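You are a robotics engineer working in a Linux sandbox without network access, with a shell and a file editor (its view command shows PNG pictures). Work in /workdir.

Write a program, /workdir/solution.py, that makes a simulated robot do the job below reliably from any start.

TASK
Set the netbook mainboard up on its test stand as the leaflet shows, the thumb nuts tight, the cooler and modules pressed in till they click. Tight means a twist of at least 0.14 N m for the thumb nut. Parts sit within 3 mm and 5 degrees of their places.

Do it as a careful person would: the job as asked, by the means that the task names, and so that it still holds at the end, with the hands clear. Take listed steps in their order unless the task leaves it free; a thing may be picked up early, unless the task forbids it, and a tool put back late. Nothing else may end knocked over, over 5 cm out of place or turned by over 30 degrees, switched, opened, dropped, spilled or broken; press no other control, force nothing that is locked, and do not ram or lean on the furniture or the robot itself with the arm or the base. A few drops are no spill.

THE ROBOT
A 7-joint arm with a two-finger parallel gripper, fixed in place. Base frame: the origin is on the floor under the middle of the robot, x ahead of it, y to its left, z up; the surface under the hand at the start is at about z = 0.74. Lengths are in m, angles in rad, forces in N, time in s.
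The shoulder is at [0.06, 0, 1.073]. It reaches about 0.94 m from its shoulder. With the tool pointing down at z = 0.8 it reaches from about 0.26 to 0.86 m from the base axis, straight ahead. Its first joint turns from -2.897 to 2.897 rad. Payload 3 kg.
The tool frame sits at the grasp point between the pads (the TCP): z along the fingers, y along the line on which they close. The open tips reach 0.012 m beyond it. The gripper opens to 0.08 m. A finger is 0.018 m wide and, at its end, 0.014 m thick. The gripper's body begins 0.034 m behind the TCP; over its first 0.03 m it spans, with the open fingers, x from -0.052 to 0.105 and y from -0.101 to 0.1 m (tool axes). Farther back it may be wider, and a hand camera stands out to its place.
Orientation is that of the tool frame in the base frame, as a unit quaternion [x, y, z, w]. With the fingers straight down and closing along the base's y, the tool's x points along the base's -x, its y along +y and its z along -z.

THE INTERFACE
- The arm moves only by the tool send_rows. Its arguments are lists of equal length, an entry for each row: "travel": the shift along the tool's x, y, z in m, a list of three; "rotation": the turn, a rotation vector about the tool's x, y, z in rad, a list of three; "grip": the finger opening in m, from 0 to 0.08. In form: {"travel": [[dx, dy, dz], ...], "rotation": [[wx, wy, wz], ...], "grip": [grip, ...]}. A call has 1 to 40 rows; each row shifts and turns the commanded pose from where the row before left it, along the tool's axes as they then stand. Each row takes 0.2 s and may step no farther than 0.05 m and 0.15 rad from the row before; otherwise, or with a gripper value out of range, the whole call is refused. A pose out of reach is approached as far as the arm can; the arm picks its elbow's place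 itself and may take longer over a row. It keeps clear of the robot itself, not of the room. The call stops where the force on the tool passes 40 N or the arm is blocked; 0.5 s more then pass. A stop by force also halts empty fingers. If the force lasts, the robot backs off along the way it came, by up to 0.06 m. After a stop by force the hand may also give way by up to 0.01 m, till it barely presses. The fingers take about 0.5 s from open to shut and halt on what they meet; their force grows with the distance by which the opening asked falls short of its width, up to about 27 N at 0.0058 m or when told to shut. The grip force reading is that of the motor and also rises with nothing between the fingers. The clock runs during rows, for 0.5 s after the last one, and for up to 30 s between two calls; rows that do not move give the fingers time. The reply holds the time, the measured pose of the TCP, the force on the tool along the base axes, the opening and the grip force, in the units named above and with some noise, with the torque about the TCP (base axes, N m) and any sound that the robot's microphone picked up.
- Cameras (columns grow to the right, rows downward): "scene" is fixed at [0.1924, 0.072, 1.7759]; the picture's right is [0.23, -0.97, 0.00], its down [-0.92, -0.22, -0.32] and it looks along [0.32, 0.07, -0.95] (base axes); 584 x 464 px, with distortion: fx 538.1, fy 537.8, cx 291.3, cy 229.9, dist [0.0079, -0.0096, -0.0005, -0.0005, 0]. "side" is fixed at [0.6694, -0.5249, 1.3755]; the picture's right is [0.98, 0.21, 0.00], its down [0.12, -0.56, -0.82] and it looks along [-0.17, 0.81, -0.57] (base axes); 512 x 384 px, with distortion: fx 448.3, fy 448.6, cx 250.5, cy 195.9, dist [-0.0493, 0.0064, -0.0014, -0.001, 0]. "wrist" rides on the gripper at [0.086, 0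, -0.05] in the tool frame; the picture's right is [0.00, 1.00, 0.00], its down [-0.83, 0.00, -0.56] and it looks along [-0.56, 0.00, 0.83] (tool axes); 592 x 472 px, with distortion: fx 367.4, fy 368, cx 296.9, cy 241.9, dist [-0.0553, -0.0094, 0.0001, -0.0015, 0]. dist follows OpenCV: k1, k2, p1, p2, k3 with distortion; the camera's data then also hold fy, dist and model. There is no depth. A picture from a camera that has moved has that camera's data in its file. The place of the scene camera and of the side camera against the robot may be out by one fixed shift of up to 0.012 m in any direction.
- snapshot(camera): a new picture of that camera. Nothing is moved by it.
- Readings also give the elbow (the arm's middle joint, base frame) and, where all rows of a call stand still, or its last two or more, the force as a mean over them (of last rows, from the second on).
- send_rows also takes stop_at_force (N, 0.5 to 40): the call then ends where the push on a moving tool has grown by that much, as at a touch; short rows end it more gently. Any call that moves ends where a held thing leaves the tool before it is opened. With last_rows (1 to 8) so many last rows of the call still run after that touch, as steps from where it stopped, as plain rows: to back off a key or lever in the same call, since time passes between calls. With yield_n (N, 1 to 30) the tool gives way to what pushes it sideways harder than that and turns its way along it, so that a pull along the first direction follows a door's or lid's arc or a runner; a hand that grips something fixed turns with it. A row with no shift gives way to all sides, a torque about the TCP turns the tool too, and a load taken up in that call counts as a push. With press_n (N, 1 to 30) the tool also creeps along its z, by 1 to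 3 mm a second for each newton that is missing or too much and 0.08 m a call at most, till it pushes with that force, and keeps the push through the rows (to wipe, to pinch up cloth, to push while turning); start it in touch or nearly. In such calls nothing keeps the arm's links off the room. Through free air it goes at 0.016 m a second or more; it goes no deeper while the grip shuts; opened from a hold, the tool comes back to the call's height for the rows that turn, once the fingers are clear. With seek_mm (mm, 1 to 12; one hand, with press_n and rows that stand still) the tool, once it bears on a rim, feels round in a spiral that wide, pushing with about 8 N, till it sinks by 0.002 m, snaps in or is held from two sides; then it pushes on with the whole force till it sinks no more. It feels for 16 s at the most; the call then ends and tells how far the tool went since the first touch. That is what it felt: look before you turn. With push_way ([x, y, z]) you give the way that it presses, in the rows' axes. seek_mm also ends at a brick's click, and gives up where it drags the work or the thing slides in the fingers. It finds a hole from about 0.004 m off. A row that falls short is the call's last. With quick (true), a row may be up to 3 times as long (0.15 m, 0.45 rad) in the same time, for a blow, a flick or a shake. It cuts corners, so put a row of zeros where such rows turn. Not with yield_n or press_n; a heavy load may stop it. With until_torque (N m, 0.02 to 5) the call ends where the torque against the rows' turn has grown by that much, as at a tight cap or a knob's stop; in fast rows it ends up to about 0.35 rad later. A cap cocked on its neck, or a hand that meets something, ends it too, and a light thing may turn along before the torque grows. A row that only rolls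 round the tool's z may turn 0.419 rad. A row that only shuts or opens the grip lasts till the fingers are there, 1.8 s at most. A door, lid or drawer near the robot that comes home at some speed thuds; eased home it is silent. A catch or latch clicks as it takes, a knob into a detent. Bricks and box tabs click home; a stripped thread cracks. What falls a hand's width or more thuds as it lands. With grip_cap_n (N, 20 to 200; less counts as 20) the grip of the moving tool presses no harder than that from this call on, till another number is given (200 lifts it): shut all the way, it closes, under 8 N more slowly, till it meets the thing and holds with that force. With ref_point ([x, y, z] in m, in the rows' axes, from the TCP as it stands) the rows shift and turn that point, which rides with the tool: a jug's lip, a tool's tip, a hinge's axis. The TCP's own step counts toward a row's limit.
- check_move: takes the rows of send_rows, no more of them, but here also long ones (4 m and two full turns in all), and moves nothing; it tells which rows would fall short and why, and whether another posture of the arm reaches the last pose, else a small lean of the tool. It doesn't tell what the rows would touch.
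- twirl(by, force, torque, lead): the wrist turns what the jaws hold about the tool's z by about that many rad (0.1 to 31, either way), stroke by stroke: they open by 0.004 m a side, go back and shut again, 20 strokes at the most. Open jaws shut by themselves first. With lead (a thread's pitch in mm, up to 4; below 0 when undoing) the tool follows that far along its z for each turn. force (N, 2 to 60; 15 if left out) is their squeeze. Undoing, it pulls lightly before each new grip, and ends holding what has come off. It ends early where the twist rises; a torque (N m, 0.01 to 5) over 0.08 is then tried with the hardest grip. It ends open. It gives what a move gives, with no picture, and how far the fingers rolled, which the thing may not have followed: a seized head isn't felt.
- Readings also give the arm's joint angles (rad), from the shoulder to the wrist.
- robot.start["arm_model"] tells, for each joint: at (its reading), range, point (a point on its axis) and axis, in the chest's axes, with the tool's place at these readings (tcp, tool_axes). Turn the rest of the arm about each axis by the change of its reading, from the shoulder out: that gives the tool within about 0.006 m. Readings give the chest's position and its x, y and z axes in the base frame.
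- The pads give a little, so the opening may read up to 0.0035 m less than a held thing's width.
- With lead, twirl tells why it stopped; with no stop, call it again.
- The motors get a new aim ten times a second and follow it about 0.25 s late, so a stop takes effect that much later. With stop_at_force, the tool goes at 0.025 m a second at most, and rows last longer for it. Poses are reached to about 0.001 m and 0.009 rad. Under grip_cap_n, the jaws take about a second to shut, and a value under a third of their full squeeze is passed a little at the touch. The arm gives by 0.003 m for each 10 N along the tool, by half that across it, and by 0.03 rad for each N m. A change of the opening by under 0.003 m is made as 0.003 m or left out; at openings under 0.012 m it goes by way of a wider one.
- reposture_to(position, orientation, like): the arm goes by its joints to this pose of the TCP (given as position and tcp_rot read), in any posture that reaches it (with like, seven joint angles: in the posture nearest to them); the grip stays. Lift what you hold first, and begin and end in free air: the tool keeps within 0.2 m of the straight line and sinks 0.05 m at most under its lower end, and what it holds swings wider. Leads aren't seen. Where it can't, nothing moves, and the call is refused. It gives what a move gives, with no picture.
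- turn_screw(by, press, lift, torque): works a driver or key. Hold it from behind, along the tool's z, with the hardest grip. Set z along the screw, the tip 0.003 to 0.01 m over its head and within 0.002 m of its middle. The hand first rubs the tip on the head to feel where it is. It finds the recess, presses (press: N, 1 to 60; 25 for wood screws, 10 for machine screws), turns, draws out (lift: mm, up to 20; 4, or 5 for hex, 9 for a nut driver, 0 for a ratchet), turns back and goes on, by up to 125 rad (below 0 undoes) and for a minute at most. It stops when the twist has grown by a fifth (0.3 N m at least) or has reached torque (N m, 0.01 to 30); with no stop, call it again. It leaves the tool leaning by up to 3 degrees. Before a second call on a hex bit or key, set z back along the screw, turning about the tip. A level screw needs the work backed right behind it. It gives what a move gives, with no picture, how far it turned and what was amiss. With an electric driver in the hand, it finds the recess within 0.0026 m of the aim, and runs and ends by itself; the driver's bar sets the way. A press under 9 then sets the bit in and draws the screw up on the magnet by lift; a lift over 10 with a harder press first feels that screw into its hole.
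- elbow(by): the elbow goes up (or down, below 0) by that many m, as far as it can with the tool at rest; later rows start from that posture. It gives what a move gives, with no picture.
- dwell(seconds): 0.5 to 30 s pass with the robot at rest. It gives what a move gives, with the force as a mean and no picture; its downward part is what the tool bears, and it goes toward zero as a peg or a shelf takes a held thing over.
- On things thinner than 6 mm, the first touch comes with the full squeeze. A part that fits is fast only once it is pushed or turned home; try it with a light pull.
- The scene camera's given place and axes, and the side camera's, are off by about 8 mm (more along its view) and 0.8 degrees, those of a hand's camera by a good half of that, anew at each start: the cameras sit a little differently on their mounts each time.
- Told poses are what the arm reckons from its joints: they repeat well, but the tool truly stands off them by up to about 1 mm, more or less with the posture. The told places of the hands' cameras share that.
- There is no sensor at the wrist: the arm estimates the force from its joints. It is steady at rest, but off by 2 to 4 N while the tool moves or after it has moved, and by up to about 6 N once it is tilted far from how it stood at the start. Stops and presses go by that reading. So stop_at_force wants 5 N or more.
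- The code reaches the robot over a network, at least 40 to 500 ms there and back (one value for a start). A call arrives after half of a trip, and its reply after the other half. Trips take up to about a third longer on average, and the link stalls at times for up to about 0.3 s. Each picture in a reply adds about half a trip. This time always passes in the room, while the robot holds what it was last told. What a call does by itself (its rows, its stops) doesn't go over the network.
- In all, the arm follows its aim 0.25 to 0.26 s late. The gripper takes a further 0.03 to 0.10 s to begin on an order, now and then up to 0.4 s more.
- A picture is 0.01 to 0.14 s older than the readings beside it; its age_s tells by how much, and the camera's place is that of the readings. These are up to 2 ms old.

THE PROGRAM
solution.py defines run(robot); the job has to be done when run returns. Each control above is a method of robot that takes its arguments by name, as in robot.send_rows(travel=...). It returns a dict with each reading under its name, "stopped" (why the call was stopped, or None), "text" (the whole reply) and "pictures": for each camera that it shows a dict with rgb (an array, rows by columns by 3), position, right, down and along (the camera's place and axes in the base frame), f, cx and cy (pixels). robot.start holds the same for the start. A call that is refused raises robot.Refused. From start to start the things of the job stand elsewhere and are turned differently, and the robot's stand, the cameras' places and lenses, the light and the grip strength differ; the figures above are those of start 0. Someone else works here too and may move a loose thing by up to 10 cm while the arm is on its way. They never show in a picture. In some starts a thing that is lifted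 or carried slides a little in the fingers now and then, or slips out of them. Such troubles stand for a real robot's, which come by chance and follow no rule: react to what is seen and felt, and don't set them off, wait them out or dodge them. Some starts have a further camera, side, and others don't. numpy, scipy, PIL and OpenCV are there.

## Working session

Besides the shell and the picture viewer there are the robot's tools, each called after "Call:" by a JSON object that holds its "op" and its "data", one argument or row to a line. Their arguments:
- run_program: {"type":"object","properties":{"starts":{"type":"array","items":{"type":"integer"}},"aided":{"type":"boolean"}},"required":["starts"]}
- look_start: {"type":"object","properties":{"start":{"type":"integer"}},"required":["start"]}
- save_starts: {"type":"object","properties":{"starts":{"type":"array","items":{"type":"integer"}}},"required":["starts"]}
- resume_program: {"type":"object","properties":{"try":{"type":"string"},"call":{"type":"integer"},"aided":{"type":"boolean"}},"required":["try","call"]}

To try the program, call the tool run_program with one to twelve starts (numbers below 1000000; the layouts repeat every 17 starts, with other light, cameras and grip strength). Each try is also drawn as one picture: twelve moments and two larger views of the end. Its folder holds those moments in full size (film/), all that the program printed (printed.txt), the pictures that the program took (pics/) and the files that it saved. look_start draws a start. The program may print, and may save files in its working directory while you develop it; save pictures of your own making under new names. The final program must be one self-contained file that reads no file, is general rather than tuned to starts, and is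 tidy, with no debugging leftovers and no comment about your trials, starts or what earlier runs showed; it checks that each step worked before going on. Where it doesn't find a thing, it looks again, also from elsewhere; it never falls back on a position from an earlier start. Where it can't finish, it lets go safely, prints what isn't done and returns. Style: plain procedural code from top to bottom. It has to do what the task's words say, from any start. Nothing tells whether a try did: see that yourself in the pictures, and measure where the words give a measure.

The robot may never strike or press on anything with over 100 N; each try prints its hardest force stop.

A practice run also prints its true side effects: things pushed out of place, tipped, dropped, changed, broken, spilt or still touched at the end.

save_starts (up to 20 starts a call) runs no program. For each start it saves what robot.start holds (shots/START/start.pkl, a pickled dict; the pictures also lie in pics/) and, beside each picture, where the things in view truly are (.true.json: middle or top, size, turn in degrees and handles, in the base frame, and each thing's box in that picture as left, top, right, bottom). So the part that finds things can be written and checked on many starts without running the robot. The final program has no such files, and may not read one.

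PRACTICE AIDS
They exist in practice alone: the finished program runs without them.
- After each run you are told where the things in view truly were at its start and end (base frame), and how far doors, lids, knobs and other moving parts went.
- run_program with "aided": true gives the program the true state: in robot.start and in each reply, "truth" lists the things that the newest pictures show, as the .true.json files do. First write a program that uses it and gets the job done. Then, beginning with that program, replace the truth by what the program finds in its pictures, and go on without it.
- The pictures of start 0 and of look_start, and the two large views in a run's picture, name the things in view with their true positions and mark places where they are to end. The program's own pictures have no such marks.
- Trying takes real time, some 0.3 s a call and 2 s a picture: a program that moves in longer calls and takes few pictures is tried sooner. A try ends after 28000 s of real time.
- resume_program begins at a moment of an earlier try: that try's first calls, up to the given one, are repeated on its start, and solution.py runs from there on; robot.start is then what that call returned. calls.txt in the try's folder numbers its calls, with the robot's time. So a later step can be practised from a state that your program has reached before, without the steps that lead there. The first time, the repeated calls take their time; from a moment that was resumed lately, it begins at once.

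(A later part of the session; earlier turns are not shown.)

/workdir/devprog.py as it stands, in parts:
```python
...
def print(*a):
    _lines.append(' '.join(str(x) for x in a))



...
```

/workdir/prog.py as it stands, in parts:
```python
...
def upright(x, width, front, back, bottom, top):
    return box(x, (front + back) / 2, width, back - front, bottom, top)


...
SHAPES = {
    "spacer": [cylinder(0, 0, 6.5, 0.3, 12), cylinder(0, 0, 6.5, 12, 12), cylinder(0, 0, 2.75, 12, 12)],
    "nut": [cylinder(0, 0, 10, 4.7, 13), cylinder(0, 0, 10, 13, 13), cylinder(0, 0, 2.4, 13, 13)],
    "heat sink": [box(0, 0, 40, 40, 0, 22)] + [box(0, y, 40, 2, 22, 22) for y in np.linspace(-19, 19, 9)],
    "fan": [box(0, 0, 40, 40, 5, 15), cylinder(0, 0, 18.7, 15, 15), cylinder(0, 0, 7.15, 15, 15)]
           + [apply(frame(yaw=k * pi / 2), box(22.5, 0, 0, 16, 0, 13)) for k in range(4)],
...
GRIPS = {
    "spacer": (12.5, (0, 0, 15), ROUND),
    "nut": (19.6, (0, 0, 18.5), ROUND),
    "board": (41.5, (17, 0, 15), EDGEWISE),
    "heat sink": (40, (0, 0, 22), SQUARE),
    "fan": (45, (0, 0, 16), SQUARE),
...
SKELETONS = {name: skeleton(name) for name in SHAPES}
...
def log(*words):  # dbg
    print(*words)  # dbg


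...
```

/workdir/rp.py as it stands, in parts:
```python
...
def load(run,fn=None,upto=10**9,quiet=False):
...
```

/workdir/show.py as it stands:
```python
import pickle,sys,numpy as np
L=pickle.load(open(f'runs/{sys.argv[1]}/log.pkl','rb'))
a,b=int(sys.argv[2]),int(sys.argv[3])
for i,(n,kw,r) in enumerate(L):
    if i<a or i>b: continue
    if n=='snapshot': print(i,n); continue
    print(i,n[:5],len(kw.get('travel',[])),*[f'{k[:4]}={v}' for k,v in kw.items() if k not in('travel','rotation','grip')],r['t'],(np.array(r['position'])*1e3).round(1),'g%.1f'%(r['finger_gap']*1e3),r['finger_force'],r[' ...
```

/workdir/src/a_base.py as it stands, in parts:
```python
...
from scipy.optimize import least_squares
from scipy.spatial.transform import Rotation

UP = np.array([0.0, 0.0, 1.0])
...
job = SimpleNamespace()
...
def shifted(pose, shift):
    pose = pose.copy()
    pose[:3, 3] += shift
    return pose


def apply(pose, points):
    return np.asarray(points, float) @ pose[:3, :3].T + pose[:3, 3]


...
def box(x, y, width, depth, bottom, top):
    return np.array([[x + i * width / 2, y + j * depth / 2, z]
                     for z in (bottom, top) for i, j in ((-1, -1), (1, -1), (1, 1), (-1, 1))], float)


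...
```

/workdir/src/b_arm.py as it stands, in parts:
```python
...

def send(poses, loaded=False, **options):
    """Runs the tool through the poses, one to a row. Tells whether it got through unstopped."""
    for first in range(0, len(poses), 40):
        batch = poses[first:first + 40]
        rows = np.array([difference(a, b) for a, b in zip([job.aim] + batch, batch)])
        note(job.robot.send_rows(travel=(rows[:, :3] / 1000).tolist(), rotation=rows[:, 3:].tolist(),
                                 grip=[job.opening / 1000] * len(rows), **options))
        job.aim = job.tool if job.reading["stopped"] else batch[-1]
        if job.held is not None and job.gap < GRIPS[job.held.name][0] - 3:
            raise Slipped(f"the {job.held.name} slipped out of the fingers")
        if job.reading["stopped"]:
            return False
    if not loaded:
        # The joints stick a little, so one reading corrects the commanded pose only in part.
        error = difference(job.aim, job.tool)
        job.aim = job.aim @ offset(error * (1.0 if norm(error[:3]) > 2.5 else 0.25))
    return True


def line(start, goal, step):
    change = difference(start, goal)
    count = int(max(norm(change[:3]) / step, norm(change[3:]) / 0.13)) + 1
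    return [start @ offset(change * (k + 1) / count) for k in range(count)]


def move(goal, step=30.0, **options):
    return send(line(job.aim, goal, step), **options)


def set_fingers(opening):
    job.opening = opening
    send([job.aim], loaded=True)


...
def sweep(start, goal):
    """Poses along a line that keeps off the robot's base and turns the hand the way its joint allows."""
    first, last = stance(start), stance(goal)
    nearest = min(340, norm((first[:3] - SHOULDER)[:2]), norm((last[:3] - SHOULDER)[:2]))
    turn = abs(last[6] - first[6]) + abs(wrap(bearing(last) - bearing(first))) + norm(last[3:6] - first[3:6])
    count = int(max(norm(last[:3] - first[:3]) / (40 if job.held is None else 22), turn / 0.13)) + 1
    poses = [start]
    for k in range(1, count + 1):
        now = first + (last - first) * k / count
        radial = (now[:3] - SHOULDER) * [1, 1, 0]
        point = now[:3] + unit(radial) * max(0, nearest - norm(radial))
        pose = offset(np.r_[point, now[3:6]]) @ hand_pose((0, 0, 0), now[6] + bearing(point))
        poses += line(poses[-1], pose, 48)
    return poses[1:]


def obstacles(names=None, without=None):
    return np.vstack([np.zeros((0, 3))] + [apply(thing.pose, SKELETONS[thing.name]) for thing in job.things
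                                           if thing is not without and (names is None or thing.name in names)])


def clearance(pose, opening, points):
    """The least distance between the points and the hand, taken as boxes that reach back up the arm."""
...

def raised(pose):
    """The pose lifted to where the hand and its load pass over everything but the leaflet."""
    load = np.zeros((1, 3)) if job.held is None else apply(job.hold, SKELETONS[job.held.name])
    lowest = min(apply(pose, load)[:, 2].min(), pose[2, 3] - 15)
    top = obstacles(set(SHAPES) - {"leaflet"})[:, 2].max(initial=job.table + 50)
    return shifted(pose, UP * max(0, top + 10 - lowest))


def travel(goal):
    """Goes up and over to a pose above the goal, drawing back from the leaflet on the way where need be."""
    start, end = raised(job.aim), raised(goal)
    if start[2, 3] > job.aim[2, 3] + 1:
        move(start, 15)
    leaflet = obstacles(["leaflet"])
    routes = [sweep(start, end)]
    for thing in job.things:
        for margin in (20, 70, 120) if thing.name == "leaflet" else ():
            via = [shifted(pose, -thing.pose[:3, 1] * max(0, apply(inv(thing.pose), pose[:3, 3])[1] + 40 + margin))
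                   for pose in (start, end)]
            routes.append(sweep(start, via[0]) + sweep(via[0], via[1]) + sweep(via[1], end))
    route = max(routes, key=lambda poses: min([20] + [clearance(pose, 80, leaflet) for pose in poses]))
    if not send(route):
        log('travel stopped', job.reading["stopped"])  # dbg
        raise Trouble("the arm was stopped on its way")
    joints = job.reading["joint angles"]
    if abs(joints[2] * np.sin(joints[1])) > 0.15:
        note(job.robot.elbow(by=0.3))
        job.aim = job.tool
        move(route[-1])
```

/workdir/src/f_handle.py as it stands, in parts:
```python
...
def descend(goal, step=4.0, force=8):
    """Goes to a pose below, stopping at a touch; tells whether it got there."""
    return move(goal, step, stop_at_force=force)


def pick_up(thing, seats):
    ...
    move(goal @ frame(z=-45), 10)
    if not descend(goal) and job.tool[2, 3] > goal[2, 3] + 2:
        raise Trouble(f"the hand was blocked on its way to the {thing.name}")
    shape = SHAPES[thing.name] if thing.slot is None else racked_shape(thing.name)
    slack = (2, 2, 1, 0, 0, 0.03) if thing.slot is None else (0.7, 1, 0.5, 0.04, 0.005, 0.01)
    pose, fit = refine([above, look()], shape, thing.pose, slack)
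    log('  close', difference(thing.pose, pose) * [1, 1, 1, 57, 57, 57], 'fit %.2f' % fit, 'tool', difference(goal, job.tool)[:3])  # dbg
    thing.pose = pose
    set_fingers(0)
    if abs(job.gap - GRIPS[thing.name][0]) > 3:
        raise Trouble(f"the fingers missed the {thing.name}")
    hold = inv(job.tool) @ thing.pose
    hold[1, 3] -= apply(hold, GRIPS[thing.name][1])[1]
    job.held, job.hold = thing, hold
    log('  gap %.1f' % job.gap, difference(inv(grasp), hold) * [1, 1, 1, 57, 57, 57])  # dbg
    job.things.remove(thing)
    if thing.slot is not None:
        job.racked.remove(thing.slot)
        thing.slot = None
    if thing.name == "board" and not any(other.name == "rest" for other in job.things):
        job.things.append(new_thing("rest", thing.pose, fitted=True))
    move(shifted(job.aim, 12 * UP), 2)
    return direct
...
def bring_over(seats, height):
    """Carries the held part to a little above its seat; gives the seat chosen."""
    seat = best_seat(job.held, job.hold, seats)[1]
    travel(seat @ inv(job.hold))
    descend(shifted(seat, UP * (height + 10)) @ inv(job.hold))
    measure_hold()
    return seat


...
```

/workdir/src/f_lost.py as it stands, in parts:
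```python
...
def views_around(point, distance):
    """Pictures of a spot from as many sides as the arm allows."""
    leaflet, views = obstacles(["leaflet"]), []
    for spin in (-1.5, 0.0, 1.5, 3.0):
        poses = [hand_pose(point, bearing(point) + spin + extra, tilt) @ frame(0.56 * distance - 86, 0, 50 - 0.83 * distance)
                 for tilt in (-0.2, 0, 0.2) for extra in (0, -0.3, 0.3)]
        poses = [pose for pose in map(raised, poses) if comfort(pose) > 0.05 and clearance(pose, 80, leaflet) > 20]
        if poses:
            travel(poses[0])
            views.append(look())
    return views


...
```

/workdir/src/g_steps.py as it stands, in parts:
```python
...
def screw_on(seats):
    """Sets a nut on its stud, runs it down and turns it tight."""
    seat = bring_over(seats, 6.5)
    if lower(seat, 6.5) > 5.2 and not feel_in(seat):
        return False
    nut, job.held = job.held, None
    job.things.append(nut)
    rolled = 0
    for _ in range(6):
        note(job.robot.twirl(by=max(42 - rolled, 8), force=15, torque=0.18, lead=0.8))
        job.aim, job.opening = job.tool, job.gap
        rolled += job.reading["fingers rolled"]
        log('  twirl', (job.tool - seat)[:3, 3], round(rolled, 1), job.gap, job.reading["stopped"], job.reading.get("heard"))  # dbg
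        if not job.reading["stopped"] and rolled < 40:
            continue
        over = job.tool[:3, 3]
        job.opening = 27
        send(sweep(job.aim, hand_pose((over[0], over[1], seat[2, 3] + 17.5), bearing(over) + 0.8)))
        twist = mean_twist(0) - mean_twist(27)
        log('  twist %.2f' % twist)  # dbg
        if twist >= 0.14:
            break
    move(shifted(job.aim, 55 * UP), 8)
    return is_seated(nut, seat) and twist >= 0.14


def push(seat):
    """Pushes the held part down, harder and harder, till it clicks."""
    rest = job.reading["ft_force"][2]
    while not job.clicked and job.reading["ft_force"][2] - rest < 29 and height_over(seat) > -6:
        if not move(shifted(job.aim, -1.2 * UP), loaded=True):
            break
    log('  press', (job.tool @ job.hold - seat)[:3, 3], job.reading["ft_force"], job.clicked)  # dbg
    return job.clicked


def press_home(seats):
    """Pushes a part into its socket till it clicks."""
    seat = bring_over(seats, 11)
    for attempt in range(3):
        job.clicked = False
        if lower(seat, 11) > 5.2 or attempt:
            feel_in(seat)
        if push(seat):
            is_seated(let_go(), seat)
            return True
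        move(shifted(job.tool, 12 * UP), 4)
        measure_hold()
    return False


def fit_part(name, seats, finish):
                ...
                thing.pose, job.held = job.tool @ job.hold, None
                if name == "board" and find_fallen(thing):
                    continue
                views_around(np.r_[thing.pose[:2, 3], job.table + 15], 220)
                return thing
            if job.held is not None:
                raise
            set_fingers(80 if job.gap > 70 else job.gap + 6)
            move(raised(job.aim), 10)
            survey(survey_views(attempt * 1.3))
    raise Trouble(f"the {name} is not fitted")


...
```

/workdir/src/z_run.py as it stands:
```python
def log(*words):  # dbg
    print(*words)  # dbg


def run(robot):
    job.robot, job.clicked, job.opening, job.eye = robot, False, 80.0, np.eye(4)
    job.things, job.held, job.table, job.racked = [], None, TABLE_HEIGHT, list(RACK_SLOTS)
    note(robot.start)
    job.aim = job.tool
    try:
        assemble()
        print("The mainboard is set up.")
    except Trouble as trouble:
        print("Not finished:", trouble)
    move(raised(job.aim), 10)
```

Call:
{"op": "run_program", "data": {
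  "starts": [19,20,22,23],
  "aided": true
}}

```text
start 19: the program ran to its end; ended at 303 s after 183 calls; force stops 0; side effects: mb nut1 is still touched; picture: runs/019_start19/film.png
truly, at the start (base frame, m): nylon spacer middle [0.579, 0.645, 0.746], turned -56.0 degrees; nylon spacer middle [0.333, 0.305, 0.746], turned 55.0 degrees; nylon spacer middle [0.528, 0.133, 0.746], turned 63.0 degrees; nylon spacer middle [0.494, 0.582, 0.746], turned -89.0 degrees; netbook mainboard middle [0.406, 0.405, 0.769], turned -14.0 degrees; thumb nut middle [0.471, 0.267, 0.746], turned 169.0 degrees; thumb nut middle [0.687, 0.412, 0.746], turned -81.0 degrees; thumb nut middle [0.672, 0.081, 0.746], turned -98.0 degrees; thumb nut middle [0.567, 0.224, 0.746], turned 135.0 degrees; copper heat sink middle [0.709, 0.027, 0.751], turned -93.0 degrees; clip-on fan middle [0.608, 0.137, 0.747], turned 76.0 degrees; memory module middle [0.808, 0.233, 0.759], turned -134.0 degrees; memory module middle [0.783, 0.207, 0.759], turned -134.0 degrees; drive card middle [0.738, 0.198, 0.765], turned -44.0 degrees; radio card middle [0.776, 0.163, 0.759], turned -44.0 degrees; fault code display middle [0.714, 0.172, 0.761], turned -44.0 degrees
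truly, at the end (base frame, m): nylon spacer middle [0.522, 0.36, 0.754], turned -26.0 degrees; nylon spacer middle [0.615, 0.267, 0.754], turned 42.0 degrees; nylon spacer middle [0.674, 0.326, 0.754], turned 86.0 degrees; nylon spacer middle [0.581, 0.419, 0.754], turned -101.0 degrees; netbook mainboard middle [0.599, 0.343, 0.767], turned -45.0 degrees; thumb nut middle [0.471, 0.267, 0.746], turned 169.0 degrees; thumb nut middle [0.674, 0.326, 0.773], turned -123.0 degrees; thumb nut middle [0.672, 0.081, 0.746], turned -98.0 degrees; thumb nut middle [0.567, 0.224, 0.746], turned 135.0 degrees; copper heat sink middle [0.709, 0.027, 0.751], turned -93.0 degrees; clip-on fan middle [0.608, 0.137, 0.747], turned 76.0 degrees; memory module middle [0.808, 0.233, 0.759], turned -134.0 degrees; memory module middle [0.783, 0.207, 0.759], turned -134.0 degrees; drive card middle [0.738, 0.198, 0.765], turned -44.0 degrees; radio card middle [0.776, 0.163, 0.759], turned -44.0 degrees; fault code display middle [0.714, 0.172, 0.761], turned -44.0 degrees
 call
           ~~~~~~~~~~~~^^
Refused: 42 is not a number from -31.4159 to 31.4159

start 20: the program ran to its end; ended at 265 s after 175 calls; force stops 0; side effects: mb nut0 is still touched; picture: runs/019_start20/film.png
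truly, at the start (base frame, m): nylon spacer middle [0.305, 0.314, 0.746], turned -171.0 degrees; nylon spacer middle [0.251, 0.414, 0.746], turned -2.0 degrees; nylon spacer middle [0.431, 0.51, 0.746], turned 86.0 degrees; nylon spacer middle [0.203, 0.403, 0.746], turned -113.0 degrees; netbook mainboard middle [0.363, 0.459, 0.769], turned -42.0 degrees; thumb nut middle [0.62, 0.407, 0.746], turned 77.0 degrees; thumb nut middle [0.571, 0.105, 0.746], turned -137.0 degrees; thumb nut middle [0.629, 0.021, 0.746], turned 4.0 degrees; thumb nut middle [0.366, 0.216, 0.746], turned 28.0 degrees; copper heat sink middle [0.396, 0.307, 0.751], turned 102.0 degrees; clip-on fan middle [0.738, 0.06, 0.747], turned -6.0 degrees; memory module middle [0.761, 0.242, 0.759], turned -154.0 degrees; memory module middle [0.729, 0.226, 0.759], turned -154.0 degrees; drive card middle [0.684, 0.234, 0.765], turned -64.0 degrees; radio card middle [0.707, 0.187, 0.759], turned -64.0 degrees; fault code display middle [0.652, 0.218, 0.761], turned -64.0 degrees
truly, at the end (base frame, m): nylon spacer middle [0.51, 0.42, 0.754], turned 176.0 degrees; nylon spacer middle [0.544, 0.266, 0.754], turned -24.0 degrees; nylon spacer middle [0.604, 0.326, 0.754], turned 65.0 degrees; nylon spacer middle [0.451, 0.36, 0.754], turned 179.0 degrees; netbook mainboard middle [0.527, 0.342, 0.767], turned -45.0 degrees; thumb nut middle [0.603, 0.326, 0.773], turned 49.0 degrees; thumb nut middle [0.571, 0.105, 0.746], turned -137.0 degrees; thumb nut middle [0.629, 0.021, 0.746], turned 4.0 degrees; thumb nut middle [0.366, 0.216, 0.746], turned 28.0 degrees; copper heat sink middle [0.396, 0.307, 0.751], turned 102.0 degrees; clip-on fan middle [0.738, 0.06, 0.747], turned -6.0 degrees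; memory module middle [0.761, 0.242, 0.759], turned -154.0 degrees; memory module middle [0.729, 0.226, 0.759], turned -154.0 degrees; drive card middle [0.684, 0.234, 0.765], turned -64.0 degrees; radio card middle [0.707, 0.187, 0.759], turned -64.0 degrees; fault code display middle [0.652, 0.218, 0.761], turned -64.0 degrees
the board slipped out of the fingers 126
 call
           ~~~~~~~~~~~~^^
Refused: 42 is not a number from -31.4159 to 31.4159

start 22: the program ran to its end; ended at 241 s after 155 calls; force stops 0; side effects: mb spacer0 is still touched; mb nut0 is still touched; picture: runs/019_start22/film.png
truly, at the start (base frame, m): nylon spacer middle [0.335, 0.223, 0.746], turned 83.0 degrees; nylon spacer middle [0.474, 0.415, 0.746], turned 156.0 degrees; nylon spacer middle [0.304, 0.394, 0.746], turned -129.0 degrees; nylon spacer middle [0.363, 0.263, 0.746], turned -49.0 degrees; netbook mainboard middle [0.407, 0.484, 0.769], turned -45.0 degrees; thumb nut middle [0.411, 0.316, 0.746], turned 21.0 degrees; thumb nut middle [0.552, 0.048, 0.746], turned -41.0 degrees; thumb nut middle [0.643, -0.033, 0.746], turned 121.0 degrees; thumb nut middle [0.573, -0.017, 0.746], turned 90.0 degrees; copper heat sink middle [0.829, 0.147, 0.751], turned 5.0 degrees; clip-on fan middle [0.732, 0.018, 0.747], turned 122.0 degrees; memory module middle [0.763, 0.224, 0.759], turned -135.0 degrees; memory module middle [0.738, 0.199, 0.759], turned -135.0 degrees; drive card middle [0.693, 0.191, 0.765], turned -46.0 degrees; radio card middle [0.73, 0.154, 0.759], turned -45.0 degrees; fault code display middle [0.667, 0.166, 0.761], turned -45.0 degrees
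truly, at the end (base frame, m): nylon spacer middle [0.098, 0.011, 0.146], turned 88.0 degrees; nylon spacer middle [0.639, 0.291, 0.754], turned 65.0 degrees; nylon spacer middle [0.486, 0.325, 0.754], turned -149.0 degrees; nylon spacer middle [0.546, 0.384, 0.754], turned -49.0 degrees; netbook mainboard middle [0.563, 0.307, 0.767], turned -45.0 degrees; thumb nut middle [0.639, 0.291, 0.773], turned -4.0 degrees; thumb nut middle [0.552, 0.048, 0.746], turned -41.0 degrees; thumb nut middle [0.643, -0.033, 0.746], turned 121.0 degrees; thumb nut middle [0.573, -0.017, 0.746], turned 90.0 degrees; copper heat sink middle [0.829, 0.147, 0.751], turned 5.0 degrees; clip-on fan middle [0.732, 0.018, 0.747], turned 122.0 degrees; memory module middle [0.763, 0.224, 0.759], turned -135.0 degrees; memory module middle [0.738, 0.199, 0.759], turned -135.0 degrees; drive card middle [0.693, 0.191, 0.765], turned -46.0 degrees; radio card middle [0.73, 0.154, 0.759], turned -45.0 degrees; fault code display middle [0.667, 0.166, 0.761], turned -45.0 degrees
the spacer slipped out of the fingers 93
 call
           ~~~~~~~~~~~~^^
Refused: 42 is not a number from -31.4159 to 31.4159

start 23: the program ran to its end; ended at 255 s after 161 calls; force stops 0; side effects: mb nut2 is still touched; picture: runs/019_start23/film.png
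truly, at the start (base frame, m): nylon spacer middle [0.296, 0.358, 0.746], turned -163.0 degrees; nylon spacer middle [0.464, 0.672, 0.746], turned 107.0 degrees; nylon spacer middle [0.363, 0.326, 0.746], turned 105.0 degrees; nylon spacer middle [0.647, 0.426, 0.746], turned 147.0 degrees; netbook mainboard middle [0.386, 0.514, 0.769], turned -73.0 degrees; thumb nut middle [0.883, 0.312, 0.746], turned -30.0 degrees; thumb nut middle [0.821, 0.232, 0.746], turned 127.0 degrees; thumb nut middle [0.452, 0.31, 0.746], turned -123.0 degrees; thumb nut middle [0.62, 0.058, 0.746], turned 119.0 degrees; copper heat sink middle [0.665, 0.014, 0.751], turned -158.0 degrees; clip-on fan middle [0.512, 0.233, 0.747], turned -99.0 degrees; memory module middle [0.74, 0.24, 0.759], turned -128.0 degrees; memory module middle [0.718, 0.212, 0.759], turned -128.0 degrees; drive card middle [0.674, 0.199, 0.765], turned -38.0 degrees; radio card middle [0.715, 0.167, 0.759], turned -38.0 degrees; fault code display middle [0.652, 0.171, 0.761], turned -38.0 degrees
truly, at the end (base frame, m): nylon spacer middle [0.579, 0.302, 0.754], turned 138.0 degrees; nylon spacer middle [0.486, 0.395, 0.754], turned 86.0 degrees; nylon spacer middle [0.546, 0.455, 0.754], turned 105.0 degrees; nylon spacer middle [0.639, 0.361, 0.754], turned 141.0 degrees; netbook mainboard middle [0.562, 0.378, 0.767], turned -45.0 degrees; thumb nut middle [0.883, 0.312, 0.746], turned -30.0 degrees; thumb nut middle [0.821, 0.232, 0.746], turned 127.0 degrees; thumb nut middle [0.639, 0.361, 0.773], turned -149.0 degrees; thumb nut middle [0.62, 0.058, 0.746], turned 119.0 degrees; copper heat sink middle [0.665, 0.014, 0.751], turned -158.0 degrees; clip-on fan middle [0.512, 0.233, 0.747],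 turned -99.0 degrees; memory module middle [0.74, 0.24, 0.759], turned -128.0 degrees; memory module middle [0.718, 0.212, 0.759], turned -128.0 degrees; drive card middle [0.674, 0.199, 0.765], turned -38.0 degrees; radio card middle [0.715, 0.167, 0.759], turned -38.0 degrees; fault code display middle [0.652, 0.171, 0.761], turned -38.0 degrees
 call
           ~~~~~~~~~~~~^^
Refused: 42 is not a number from -31.4159 to 31.4159
```

```bash
cd /workdir && python3 show.py 019_start22 86 96; grep -A3 -i "slipped" runs/019_start20/out.txt | cut -c1-200; python3 show.py 019_start20 121 126; python3 - <<'E'
import pickle
L=pickle.load(open('runs/019_start22/log.pkl','rb'))
for i in range(92,104):
    r=L[i][2]
    if 'truth' in r: print(i,r.get('t'),[(t['centre'],t['tilt']) for t in r['truth'] if 'spacer' in t['name']])
E
grep seek runs/019_*/out.txt | cut -c1-220
```

```text
86 snapshot
87 send_ 2 132.4 [334.3 224.  800.4] g24.0 0.0 [-1.3, -0.7, 1.0]   
88 send_ 12 stop=8 135.5 [334.4 224.2 753.9] g24.0 0.0 [1.1, -1.1, 2.8]   
89 snapshot
90 send_ 1 136.9 [334.3 224.1 754.1] g11.8 32.8 [1.0, -0.9, 3.1]   
91 send_ 6 138.8 [333.8 223.9 766.4] g11.8 33.5 [-0.6, 0.7, 0.4]   
92 send_ 4 140.5 [334.  224.1 815.1] g0.0 25.8 [1.5, -0.2, -0.7]  stopped in row 4: the held thing left the tool; the commande 
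93 send_ 14 144.0 [326.5 230.5 893.1] g0.0 26.0 [1.4, -2.8, 1.1]   thud
94 snapshot
95 send_ 15 148.1 [325.5 217.4 892.4] g0.0 25.0 [2.0, 0.9, 1.3]   
96 snapshot
the board slipped out of the fingers 126
  fallen [410.8 430.2 760.  -42.7  -5.8   0. ] 1.2 [ 1.2 -0.1  3.  -0.5  1.5  0.3] fit 0.47 4
board t 210 call 135
  sight board [ 1.  -0.   1.  -0.   0.  -0.1] fit 0.42
121 snapshot
122 send_ 1 188.4 [376.3 448.4 777.1] g41.2 31.2 [1.2, -0.4, 2.8]   
123 send_ 6 190.2 [376.6 448.3 788.9] g41.2 31.2 [0.8, 0.3, -2.6]   
124 send_ 2 191.2 [375.8 448.  815.6] g41.2 31.0 [-2.3, -0.1, -2.9]   
125 send_ 10 193.1 [461.1 386.6 815.9] g0.0 23.7 [0.1, -0.8, -1.7]  stopped in row 6: the held thing left the tool; the commande 
126 send_ 1 194.7 [461.  386.6 815.9] g80.0 0.2 [0.0, -0.8, -1.6]   
92 140.5 [([0.264, 0.165, 0.398], 44), ([0.639, 0.291, 0.754], 0), ([0.304, 0.394, 0.746], 0), ([0.546, 0.384, 0.754], 0)]
93 144.0 [([0.098, 0.011, 0.146], 90), ([0.639, 0.291, 0.754], 0), ([0.304, 0.394, 0.746], 0), ([0.546, 0.384, 0.754], 0)]
94 None [([0.098, 0.011, 0.146], 90), ([0.639, 0.291, 0.754], 0), ([0.304, 0.394, 0.746], 0), ([0.546, 0.384, 0.754], 0)]
95 148.1 [([0.098, 0.011, 0.146], 90), ([0.639, 0.291, 0.754], 0), ([0.304, 0.394, 0.746], 0), ([0.546, 0.384, 0.754], 0)]
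96 None [([0.098, 0.011, 0.146], 90), ([0.639, 0.291, 0.754], 0), ([0.304, 0.394, 0.746], 0), ([0.546, 0.384, 0.754], 0)]
97 152.1 [([0.098, 0.011, 0.146], 90), ([0.639, 0.291, 0.754], 0), ([0.304, 0.394, 0.746], 0), ([0.546, 0.384, 0.754], 0)]
98 None [([0.098, 0.011, 0.146], 90), ([0.639, 0.291, 0.754], 0), ([0.304, 0.394, 0.746], 0), ([0.546, 0.384, 0.754], 0)]
99 155.9 [([0.098, 0.011, 0.146], 90), ([0.639, 0.291, 0.754], 0), ([0.304, 0.394, 0.746], 0), ([0.546, 0.384, 0.754], 0)]
100 None [([0.098, 0.011, 0.146], 90), ([0.639, 0.291, 0.754], 0), ([0.304, 0.394, 0.746], 0), ([0.546, 0.384, 0.754], 0)]
101 162.6 [([0.098, 0.011, 0.146], 90), ([0.639, 0.291, 0.754], 0), ([0.304, 0.394, 0.746], 0), ([0.546, 0.384, 0.754], 0)]
102 None [([0.098, 0.011, 0.146], 90), ([0.639, 0.291, 0.754], 0), ([0.304, 0.394, 0.746], 0), ([0.546, 0.384, 0.754], 0)]
103 164.1 [([0.098, 0.011, 0.146], 90), ([0.639, 0.291, 0.754], 0), ([0.304, 0.394, 0.746], 0), ([0.546, 0.384, 0.754], 0)]
```

```bash
cd /workdir
sed -i 's/by=max(42 - rolled, 8)/by=float(np.clip(42 - rolled, 8, 31))/' src/g_steps.py
cat > exp.py <<'E'
import numpy as np
G=0.0
def run(robot):
    out=[]
    def p(tag,r):
        out.append('%s t %.1f %s gap %.1f %.1f %s %s %s'%(tag,r['t'],r['position'],r['finger_gap']*1e3,r['finger_force'],(r['stopped'] or '')[:40],r.get('heard') or '',[(t['centre'],t['tilt']) for t in r.get('truth',[]) if 'spacer' in t['name'] and abs(t['centre'][0]-.3)<.15 and t['centre'][1]<.33]));return r
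    def go(d,n,**k): return robot.send_rows(travel=[(np.array(d)/n/1e3).tolist()]*n,rotation=[[0,0,0]]*n,grip=[G]*n,**k)
    p('shut',go([0,0,0],1))
    for i in range(22):
        r=p('up',go([0,0,-3],1))
        if r['finger_force']<5 or r['finger_gap']<.005: break
    for i in range(3): p('wait',go([0,0,0],1))
    open('out.txt','w').write('\n'.join(out))
E
cp exp.py solution.py
```

```text
(no output)
```

Call:
{"op": "resume_program", "data": {
  "try": "019_start22",
  "call": 89,
  "aided": true
}}

```text
start 22: the program ran to its end; ended at 154 s after 20 calls; force stops 0; side effects: none; picture: runs/020_start22/film.png
truly, at the start (base frame, m): nylon spacer middle [0.335, 0.223, 0.746], turned 83.0 degrees; nylon spacer middle [0.474, 0.415, 0.746], turned 156.0 degrees; nylon spacer middle [0.304, 0.394, 0.746], turned -129.0 degrees; nylon spacer middle [0.363, 0.263, 0.746], turned -49.0 degrees; netbook mainboard middle [0.407, 0.484, 0.769], turned -45.0 degrees; thumb nut middle [0.411, 0.316, 0.746], turned 21.0 degrees; thumb nut middle [0.552, 0.048, 0.746], turned -41.0 degrees; thumb nut middle [0.643, -0.033, 0.746], turned 121.0 degrees; thumb nut middle [0.573, -0.017, 0.746], turned 90.0 degrees; copper heat sink middle [0.829, 0.147, 0.751], turned 5.0 degrees; clip-on fan middle [0.732, 0.018, 0.747], turned 122.0 degrees; memory module middle [0.763, 0.224, 0.759], turned -135.0 degrees; memory module middle [0.738, 0.199, 0.759], turned -135.0 degrees; drive card middle [0.693, 0.191, 0.765], turned -46.0 degrees; radio card middle [0.73, 0.154, 0.759], turned -45.0 degrees; fault code display middle [0.667, 0.166, 0.761], turned -45.0 degrees
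truly, at the end (base frame, m): nylon spacer middle [0.333, 0.223, 0.746], turned 77.0 degrees; nylon spacer middle [0.639, 0.291, 0.754], turned 65.0 degrees; nylon spacer middle [0.304, 0.394, 0.746], turned -129.0 degrees; nylon spacer middle [0.546, 0.384, 0.754], turned -49.0 degrees; netbook mainboard middle [0.407, 0.484, 0.769], turned -45.0 degrees; thumb nut middle [0.411, 0.316, 0.746], turned 21.0 degrees; thumb nut middle [0.552, 0.048, 0.746], turned -41.0 degrees; thumb nut middle [0.643, -0.033, 0.746], turned 121.0 degrees; thumb nut middle [0.573, -0.017, 0.746], turned 90.0 degrees; copper heat sink middle [0.829, 0.147, 0.751], turned 5.0 degrees; clip-on fan middle [0.732, 0.018, 0.747], turned 122.0 degrees; memory module middle [0.763, 0.224, 0.759], turned -135.0 degrees; memory module middle [0.738, 0.199, 0.759], turned -135.0 degrees; drive card middle [0.693, 0.191, 0.765], turned -46.0 degrees; radio card middle [0.73, 0.154, 0.759], turned -45.0 degrees; fault code display middle [0.667, 0.166, 0.761], turned -45.0 degrees
```

```bash
cd /workdir && tail -9 runs/020_start22/out.txt | cut -c1-200; sed 's/^G=0.0/G=0.0098/' exp.py > solution.py
```

```text
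up t 146.7 [0.3344, 0.224, 0.7875] gap 11.8 32.9   [([0.334, 0.224, 0.781], 0)]
up t 147.6 [0.3343, 0.2242, 0.7905] gap 11.8 32.8   [([0.334, 0.224, 0.784], 0)]
up t 148.5 [0.3343, 0.2242, 0.7937] gap 11.8 32.8   [([0.334, 0.224, 0.787], 0)]
up t 149.4 [0.3341, 0.2243, 0.7966] gap 11.8 33.6   [([0.334, 0.224, 0.79], 0)]
up t 150.3 [0.3344, 0.2243, 0.7992] gap 11.8 33.1   [([0.334, 0.224, 0.792], 0)]
up t 151.3 [0.3341, 0.2243, 0.802] gap 0.0 25.3 stopped in row 1: the held thing left th  [([0.333, 0.223, 0.746], 0)]
wait t 152.2 [0.3341, 0.2243, 0.802] gap 0.0 25.5   [([0.333, 0.223, 0.746], 0)]
wait t 153.1 [0.3341, 0.2243, 0.802] gap 0.0 25.7   [([0.333, 0.223, 0.746], 0)]
wait t 154.0 [0.3342, 0.2243, 0.802] gap 0.0 25.8   [([0.333, 0.223, 0.746], 0)]
```

Call:
{"op": "resume_program", "data": {
  "try": "019_start22",
  "call": 89,
  "aided": true
}}

```text
start 22: the program ran to its end; ended at 159 s after 26 calls; force stops 0; side effects: mb spacer0 is still touched; picture: runs/021_start22/film.png
truly, at the start (base frame, m): nylon spacer middle [0.335, 0.223, 0.746], turned 83.0 degrees; nylon spacer middle [0.474, 0.415, 0.746], turned 156.0 degrees; nylon spacer middle [0.304, 0.394, 0.746], turned -129.0 degrees; nylon spacer middle [0.363, 0.263, 0.746], turned -49.0 degrees; netbook mainboard middle [0.407, 0.484, 0.769], turned -45.0 degrees; thumb nut middle [0.411, 0.316, 0.746], turned 21.0 degrees; thumb nut middle [0.552, 0.048, 0.746], turned -41.0 degrees; thumb nut middle [0.643, -0.033, 0.746], turned 121.0 degrees; thumb nut middle [0.573, -0.017, 0.746], turned 90.0 degrees; copper heat sink middle [0.829, 0.147, 0.751], turned 5.0 degrees; clip-on fan middle [0.732, 0.018, 0.747], turned 122.0 degrees; memory module middle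 [0.763, 0.224, 0.759], turned -135.0 degrees; memory module middle [0.738, 0.199, 0.759], turned -135.0 degrees; drive card middle [0.693, 0.191, 0.765], turned -46.0 degrees; radio card middle [0.73, 0.154, 0.759], turned -45.0 degrees; fault code display middle [0.667, 0.166, 0.761], turned -45.0 degrees
truly, at the end (base frame, m): nylon spacer middle [0.334, 0.224, 0.813], turned 82.0 degrees; nylon spacer middle [0.639, 0.291, 0.754], turned 65.0 degrees; nylon spacer middle [0.304, 0.394, 0.746], turned -129.0 degrees; nylon spacer middle [0.546, 0.384, 0.754], turned -49.0 degrees; netbook mainboard middle [0.407, 0.484, 0.769], turned -45.0 degrees; thumb nut middle [0.411, 0.316, 0.746], turned 21.0 degrees; thumb nut middle [0.552, 0.048, 0.746], turned -41.0 degrees; thumb nut middle [0.643, -0.033, 0.746], turned 121.0 degrees; thumb nut middle [0.573, -0.017, 0.746], turned 90.0 degrees; copper heat sink middle [0.829, 0.147, 0.751], turned 5.0 degrees; clip-on fan middle [0.732, 0.018, 0.747], turned 122.0 degrees; memory module middle [0.763, 0.224, 0.759], turned -135.0 degrees; memory module middle [0.738, 0.199, 0.759], turned -135.0 degrees; drive card middle [0.693, 0.191, 0.765], turned -46.0 degrees; radio card middle [0.73, 0.154, 0.759], turned -45.0 degrees; fault code display middle [0.667, 0.166, 0.761], turned -45.0 degrees
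```

```bash
cd /workdir && tail -9 runs/021_start22/out.txt | cut -c1-200
```

```text
up t 152.0 [0.3343, 0.224, 0.8051] gap 12.0 21.5   [([0.334, 0.224, 0.798], 0)]
up t 152.8 [0.3343, 0.2241, 0.8087] gap 12.0 22.2   [([0.334, 0.224, 0.802], 0)]
up t 153.8 [0.3341, 0.2241, 0.8117] gap 12.0 22.1   [([0.334, 0.224, 0.804], 0)]
up t 154.7 [0.3344, 0.2244, 0.8149] gap 12.0 22.0   [([0.334, 0.224, 0.808], 0)]
up t 155.5 [0.3344, 0.2242, 0.8178] gap 12.0 21.8   [([0.334, 0.224, 0.811], 0)]
up t 156.4 [0.3343, 0.2243, 0.8207] gap 12.0 21.3   [([0.334, 0.224, 0.814], 0)]
wait t 157.3 [0.3343, 0.2243, 0.8206] gap 12.0 21.6   [([0.334, 0.224, 0.813], 0)]
wait t 158.2 [0.3343, 0.2243, 0.8206] gap 12.0 21.5   [([0.334, 0.224, 0.813], 0)]
wait t 159.1 [0.3343, 0.2243, 0.8206] gap 12.0 21.6   [([0.334, 0.224, 0.813], 0)]
```

```bash
cd /workdir
python3 - <<'E'
def sub(p,a,b):
    s=open(p).read();assert s.count(a)==1,(p,a,s.count(a));open(p,'w').write(s.replace(a,b))
sub('src/a_base.py','from scipy.spatial.transform','from scipy.spatial import KDTree\nfrom scipy.spatial.transform')
sub('src/b_arm.py','job.held is not None and job.gap < GRIPS[job.held.name][0] - 3','job.held is not None and not is_holding(job.held)')
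sub('src/b_arm.py','def send(poses','''def is_holding(thing):
    return job.reading["finger_force"] > 8 and abs(job.gap - GRIPS[thing.name][0]) < 3


def send(poses''')
sub('src/b_arm.py','(40 if job.held is None else 22)','(40 if job.held is None else 14)')
s=open('src/b_arm.py').read()
a=s.index('def raised(');b=s.index('    if not send(route)')
s=s[:a]+'''def load_points():
    """The finger tips and what they hold, in the hand's axes."""
    tips = box(0, 0, 18, job.opening + 40, 0, 12)
    return tips if job.held is None else np.vstack([tips, apply(job.hold, SKELETONS[job.held.name][::5])])


def raised(pose, level):
    return shifted(pose, UP * max(0, level - apply(pose, load_points())[:, 2].min()))


def rise():
    move(raised(job.aim, job.table + 80), 8)


def plan_route(stops):
    """Up, along the stops and over what is in the way; a load stays low, so that it cannot fall far."""
    level = job.table + 80
    if job.held is not None:
        track = [apply(pose, load_points()) for a, b in zip(stops, stops[1:]) for pose in sweep(a, b)]
        points = obstacles(set(SHAPES) - {"leaflet"})
        near = KDTree(np.vstack(track)[:, :2]).query(points[:, :2], distance_upper_bound=22)[0] < 22
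        level = points[near, 2].max(initial=job.table + 22) + 8
    stops = [raised(pose, level) for pose in stops]
    climb = line(job.aim, stops[0], 15 if job.held is None else 5)
    return climb + [pose for a, b in zip(stops, stops[1:]) for pose in sweep(a, b)]


def travel(goal):
    """Goes to a pose at or above the goal, drawing back from the leaflet on the way where need be."""
    routes = [plan_route([job.aim, goal])]
    for thing in job.things:
        for margin in (60, 110, 160) if thing.name == "leaflet" else ():
            via = [shifted(pose, -thing.pose[:3, 1] * max(0, apply(inv(thing.pose), pose[:3, 3])[1] + margin))
                   for pose in (job.aim, goal)]
            routes.append(plan_route([job.aim, *via, goal]))
    leaflet = obstacles(["leaflet"])
    route = max(routes, key=lambda poses: min([20] + [clearance(pose, 80, leaflet) for pose in poses]))
'''+s[b:]
open('src/b_arm.py','w').write(s)
sub('src/f_lost.py','map(raised, poses)','poses')
sub('src/g_steps.py','move(raised(job.aim), 10)','rise()')
sub('src/z_run.py','move(raised(job.aim), 10)','rise()')
sub('src/f_handle.py','''    set_fingers(0)
    if abs(job.gap - GRIPS[thing.name][0]) > 3:
''','''    set_fingers(GRIPS[thing.name][0] - 2.7)
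    if not is_holding(thing):
''')
sub('src/f_handle.py',"'  gap %.1f' % job.gap,","'  gap %.1f' % job.gap, job.reading['finger_force'],")
sub('src/f_handle.py',"    descend(shifted(seat, UP * (height + 10)) @ inv(job.hold))\n","    descend(shifted(seat, UP * (height + 8)) @ inv(job.hold))\n")
sub('src/g_steps.py','''    seat = bring_over(seats, 11)
''','''    seat = bring_over(seats, 11)
''')
sub('src/g_steps.py','''    rest = job.reading["ft_force"][2]
''','''    set_fingers(0)
    rest = job.reading["ft_force"][2]
''')
E
cat > sm.py <<'E'
"sm.py RUNPREFIX: short summary of runs"
import sys,glob,re
for f in sorted(glob.glob(f'runs/{sys.argv[1]}*/out.txt')):
    t=open(f).read().split('\n');print('==',f.split('/')[1]);o=[]
    for l in t:
        m=re.match(r'([a-z ]+) t (\d+) call (\d+)',l)
        if m:o.append(m[1].split()[0][:3]+'@'+m[3])
        elif l.startswith('  seek'):o.append('seek')
        elif l.startswith('  twist'):o.append('T'+l.split()[1])
        elif l.startswith('  press'):o.append('P'+('+' if 'True' in l else '-')+str(round(float(l.split(',')[-1].split(']')[0]))))
        elif l and not l.startswith((' ','stand','board')):o.append('<'+l[:70]+'>')
    print(' '.join(o))
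E
./build
```

```text
(no output)
```

Call:
{"op": "run_program", "data": {
  "starts": [19,20,22],
  "aided": true
}}

```text
start 19: the program ran to its end; ended at 1382 s after 491 calls; force stops 0; side effects: mb nut2 is still touched; picture: runs/022_start19/film.png
truly, at the start (base frame, m): nylon spacer middle [0.579, 0.645, 0.746], turned -56.0 degrees; nylon spacer middle [0.333, 0.305, 0.746], turned 55.0 degrees; nylon spacer middle [0.528, 0.133, 0.746], turned 63.0 degrees; nylon spacer middle [0.494, 0.582, 0.746], turned -89.0 degrees; netbook mainboard middle [0.406, 0.405, 0.769], turned -14.0 degrees; thumb nut middle [0.471, 0.267, 0.746], turned 169.0 degrees; thumb nut middle [0.687, 0.412, 0.746], turned -81.0 degrees; thumb nut middle [0.672, 0.081, 0.746], turned -98.0 degrees; thumb nut middle [0.567, 0.224, 0.746], turned 135.0 degrees; copper heat sink middle [0.709, 0.027, 0.751], turned -93.0 degrees; clip-on fan middle [0.608, 0.137, 0.747], turned 76.0 degrees; memory module middle [0.808, 0.233, 0.759], turned -134.0 degrees; memory module middle [0.783, 0.207, 0.759], turned -134.0 degrees; drive card middle [0.738, 0.198, 0.765], turned -44.0 degrees; radio card middle [0.776, 0.163, 0.759], turned -44.0 degrees; fault code display middle [0.714, 0.172, 0.761], turned -44.0 degrees
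truly, at the end (base frame, m): nylon spacer middle [0.521, 0.36, 0.754], turned -70.0 degrees; nylon spacer middle [0.615, 0.267, 0.754], turned 42.0 degrees; nylon spacer middle [0.674, 0.325, 0.754], turned -150.0 degrees; nylon spacer middle [0.581, 0.42, 0.754], turned -95.0 degrees; netbook mainboard middle [0.598, 0.343, 0.766], turned -46.0 degrees; thumb nut middle [0.581, 0.419, 0.768], turned -149.0 degrees; thumb nut middle [0.674, 0.326, 0.768], turned -139.0 degrees; thumb nut middle [0.607, 0.264, 0.818], turned -88.0 degrees; thumb nut middle [0.614, 0.267, 0.768], turned 166.0 degrees; copper heat sink middle [0.709, 0.027, 0.751], turned -93.0 degrees; clip-on fan middle [0.608, 0.137, 0.747], turned 76.0 degrees; memory module middle [0.808, 0.233, 0.759], turned -134.0 degrees; memory module middle [0.783, 0.207, 0.759], turned -134.0 degrees; drive card middle [0.738, 0.198, 0.765], turned -44.0 degrees; radio card middle [0.776, 0.163, 0.759], turned -44.0 degrees; fault code display middle [0.714, 0.172, 0.761], turned -44.0 degrees
the nut did not go home 461
the nut did not go home 491
Not finished: the nut did not go home
Not finished: the nut did not go home

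start 20: the program ran to its end; ended at 714 s after 320 calls; force stops 0; side effects: mb nut1 is still touched; picture: runs/022_start20/film.png
truly, at the start (base frame, m): nylon spacer middle [0.305, 0.314, 0.746], turned -171.0 degrees; nylon spacer middle [0.251, 0.414, 0.746], turned -2.0 degrees; nylon spacer middle [0.431, 0.51, 0.746], turned 86.0 degrees; nylon spacer middle [0.203, 0.403, 0.746], turned -113.0 degrees; netbook mainboard middle [0.363, 0.459, 0.769], turned -42.0 degrees; thumb nut middle [0.62, 0.407, 0.746], turned 77.0 degrees; thumb nut middle [0.571, 0.105, 0.746], turned -137.0 degrees; thumb nut middle [0.629, 0.021, 0.746], turned 4.0 degrees; thumb nut middle [0.366, 0.216, 0.746], turned 28.0 degrees; copper heat sink middle [0.396, 0.307, 0.751], turned 102.0 degrees; clip-on fan middle [0.738, 0.06, 0.747], turned -6.0 degrees; memory module middle [0.761, 0.242, 0.759], turned -154.0 degrees; memory module middle [0.729, 0.226, 0.759], turned -154.0 degrees; drive card middle [0.684, 0.234, 0.765], turned -64.0 degrees; radio card middle [0.707, 0.187, 0.759], turned -64.0 degrees; fault code display middle [0.652, 0.218, 0.761], turned -64.0 degrees
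truly, at the end (base frame, m): nylon spacer middle [0.348, 0.336, 0.746], turned -157.0 degrees; nylon spacer middle [0.544, 0.267, 0.754], turned -30.0 degrees; nylon spacer middle [0.604, 0.326, 0.754], turned 65.0 degrees; nylon spacer middle [0.451, 0.36, 0.754], turned -141.0 degrees; netbook mainboard middle [0.527, 0.343, 0.767], turned -46.0 degrees; thumb nut middle [0.603, 0.326, 0.768], turned 44.0 degrees; thumb nut middle [0.598, 0.329, 0.817], turned -142.0 degrees; thumb nut middle [0.629, 0.021, 0.746], turned 4.0 degrees; thumb nut middle [0.366, 0.216, 0.746], turned 28.0 degrees; copper heat sink middle [0.396, 0.307, 0.751], turned 102.0 degrees; clip-on fan middle [0.738, 0.06, 0.747], turned -6.0 degrees; memory module middle [0.761, 0.242, 0.759], turned -154.0 degrees; memory module middle [0.729, 0.226, 0.759], turned -154.0 degrees; drive card middle [0.684, 0.234, 0.765], turned -64.0 degrees; radio card middle [0.707, 0.187, 0.759], turned -64.0 degrees; fault code display middle [0.652, 0.218, 0.761], turned -64.0 degrees
the spacer slipped out of the fingers 70
the nut did not go home 290
the nut did not go home 320
Not finished: the nut did not go home
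Not finished: the nut did not go home

start 22: the program ran to its end; ended at 1094 s after 385 calls; force stops 0; side effects: mb nut3 is still touched; picture: runs/022_start22/film.png
truly, at the start (base frame, m): nylon spacer middle [0.335, 0.223, 0.746], turned 83.0 degrees; nylon spacer middle [0.474, 0.415, 0.746], turned 156.0 degrees; nylon spacer middle [0.304, 0.394, 0.746], turned -129.0 degrees; nylon spacer middle [0.363, 0.263, 0.746], turned -49.0 degrees; netbook mainboard middle [0.407, 0.484, 0.769], turned -45.0 degrees; thumb nut middle [0.411, 0.316, 0.746], turned 21.0 degrees; thumb nut middle [0.552, 0.048, 0.746], turned -41.0 degrees; thumb nut middle [0.643, -0.033, 0.746], turned 121.0 degrees; thumb nut middle [0.573, -0.017, 0.746], turned 90.0 degrees; copper heat sink middle [0.829, 0.147, 0.751], turned 5.0 degrees; clip-on fan middle [0.732, 0.018, 0.747], turned 122.0 degrees; memory module middle [0.763, 0.224, 0.759], turned -135.0 degrees; memory module middle [0.738, 0.199, 0.759], turned -135.0 degrees; drive card middle [0.693, 0.191, 0.765], turned -46.0 degrees; radio card middle [0.73, 0.154, 0.759], turned -45.0 degrees; fault code display middle [0.667, 0.166, 0.761], turned -45.0 degrees
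truly, at the end (base frame, m): nylon spacer middle [0.58, 0.231, 0.754], turned 46.0 degrees; nylon spacer middle [0.639, 0.29, 0.754], turned 111.0 degrees; nylon spacer middle [0.486, 0.324, 0.754], turned -142.0 degrees; nylon spacer middle [0.545, 0.384, 0.754], turned -63.0 degrees; netbook mainboard middle [0.562, 0.307, 0.767], turned -45.0 degrees; thumb nut middle [0.639, 0.291, 0.768], turned -37.0 degrees; thumb nut middle [0.545, 0.384, 0.768], turned 28.0 degrees; thumb nut middle [0.643, -0.033, 0.746], turned 121.0 degrees; thumb nut middle [0.537, 0.385, 0.822], turned 161.0 degrees; copper heat sink middle [0.829, 0.147, 0.751], turned 5.0 degrees; clip-on fan middle [0.732, 0.018, 0.747], turned 122.0 degrees; memory module middle [0.763, 0.224, 0.759], turned -135.0 degrees; memory module middle [0.738, 0.199, 0.759], turned -135.0 degrees; drive card middle [0.693, 0.191, 0.765], turned -46.0 degrees; radio card middle [0.73, 0.154, 0.759], turned -45.0 degrees; fault code display middle [0.667, 0.166, 0.761], turned -45.0 degrees
the nut did not go home 351
the nut did not go home 385
Not finished: the nut did not go home
Not finished: the nut did not go home
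```

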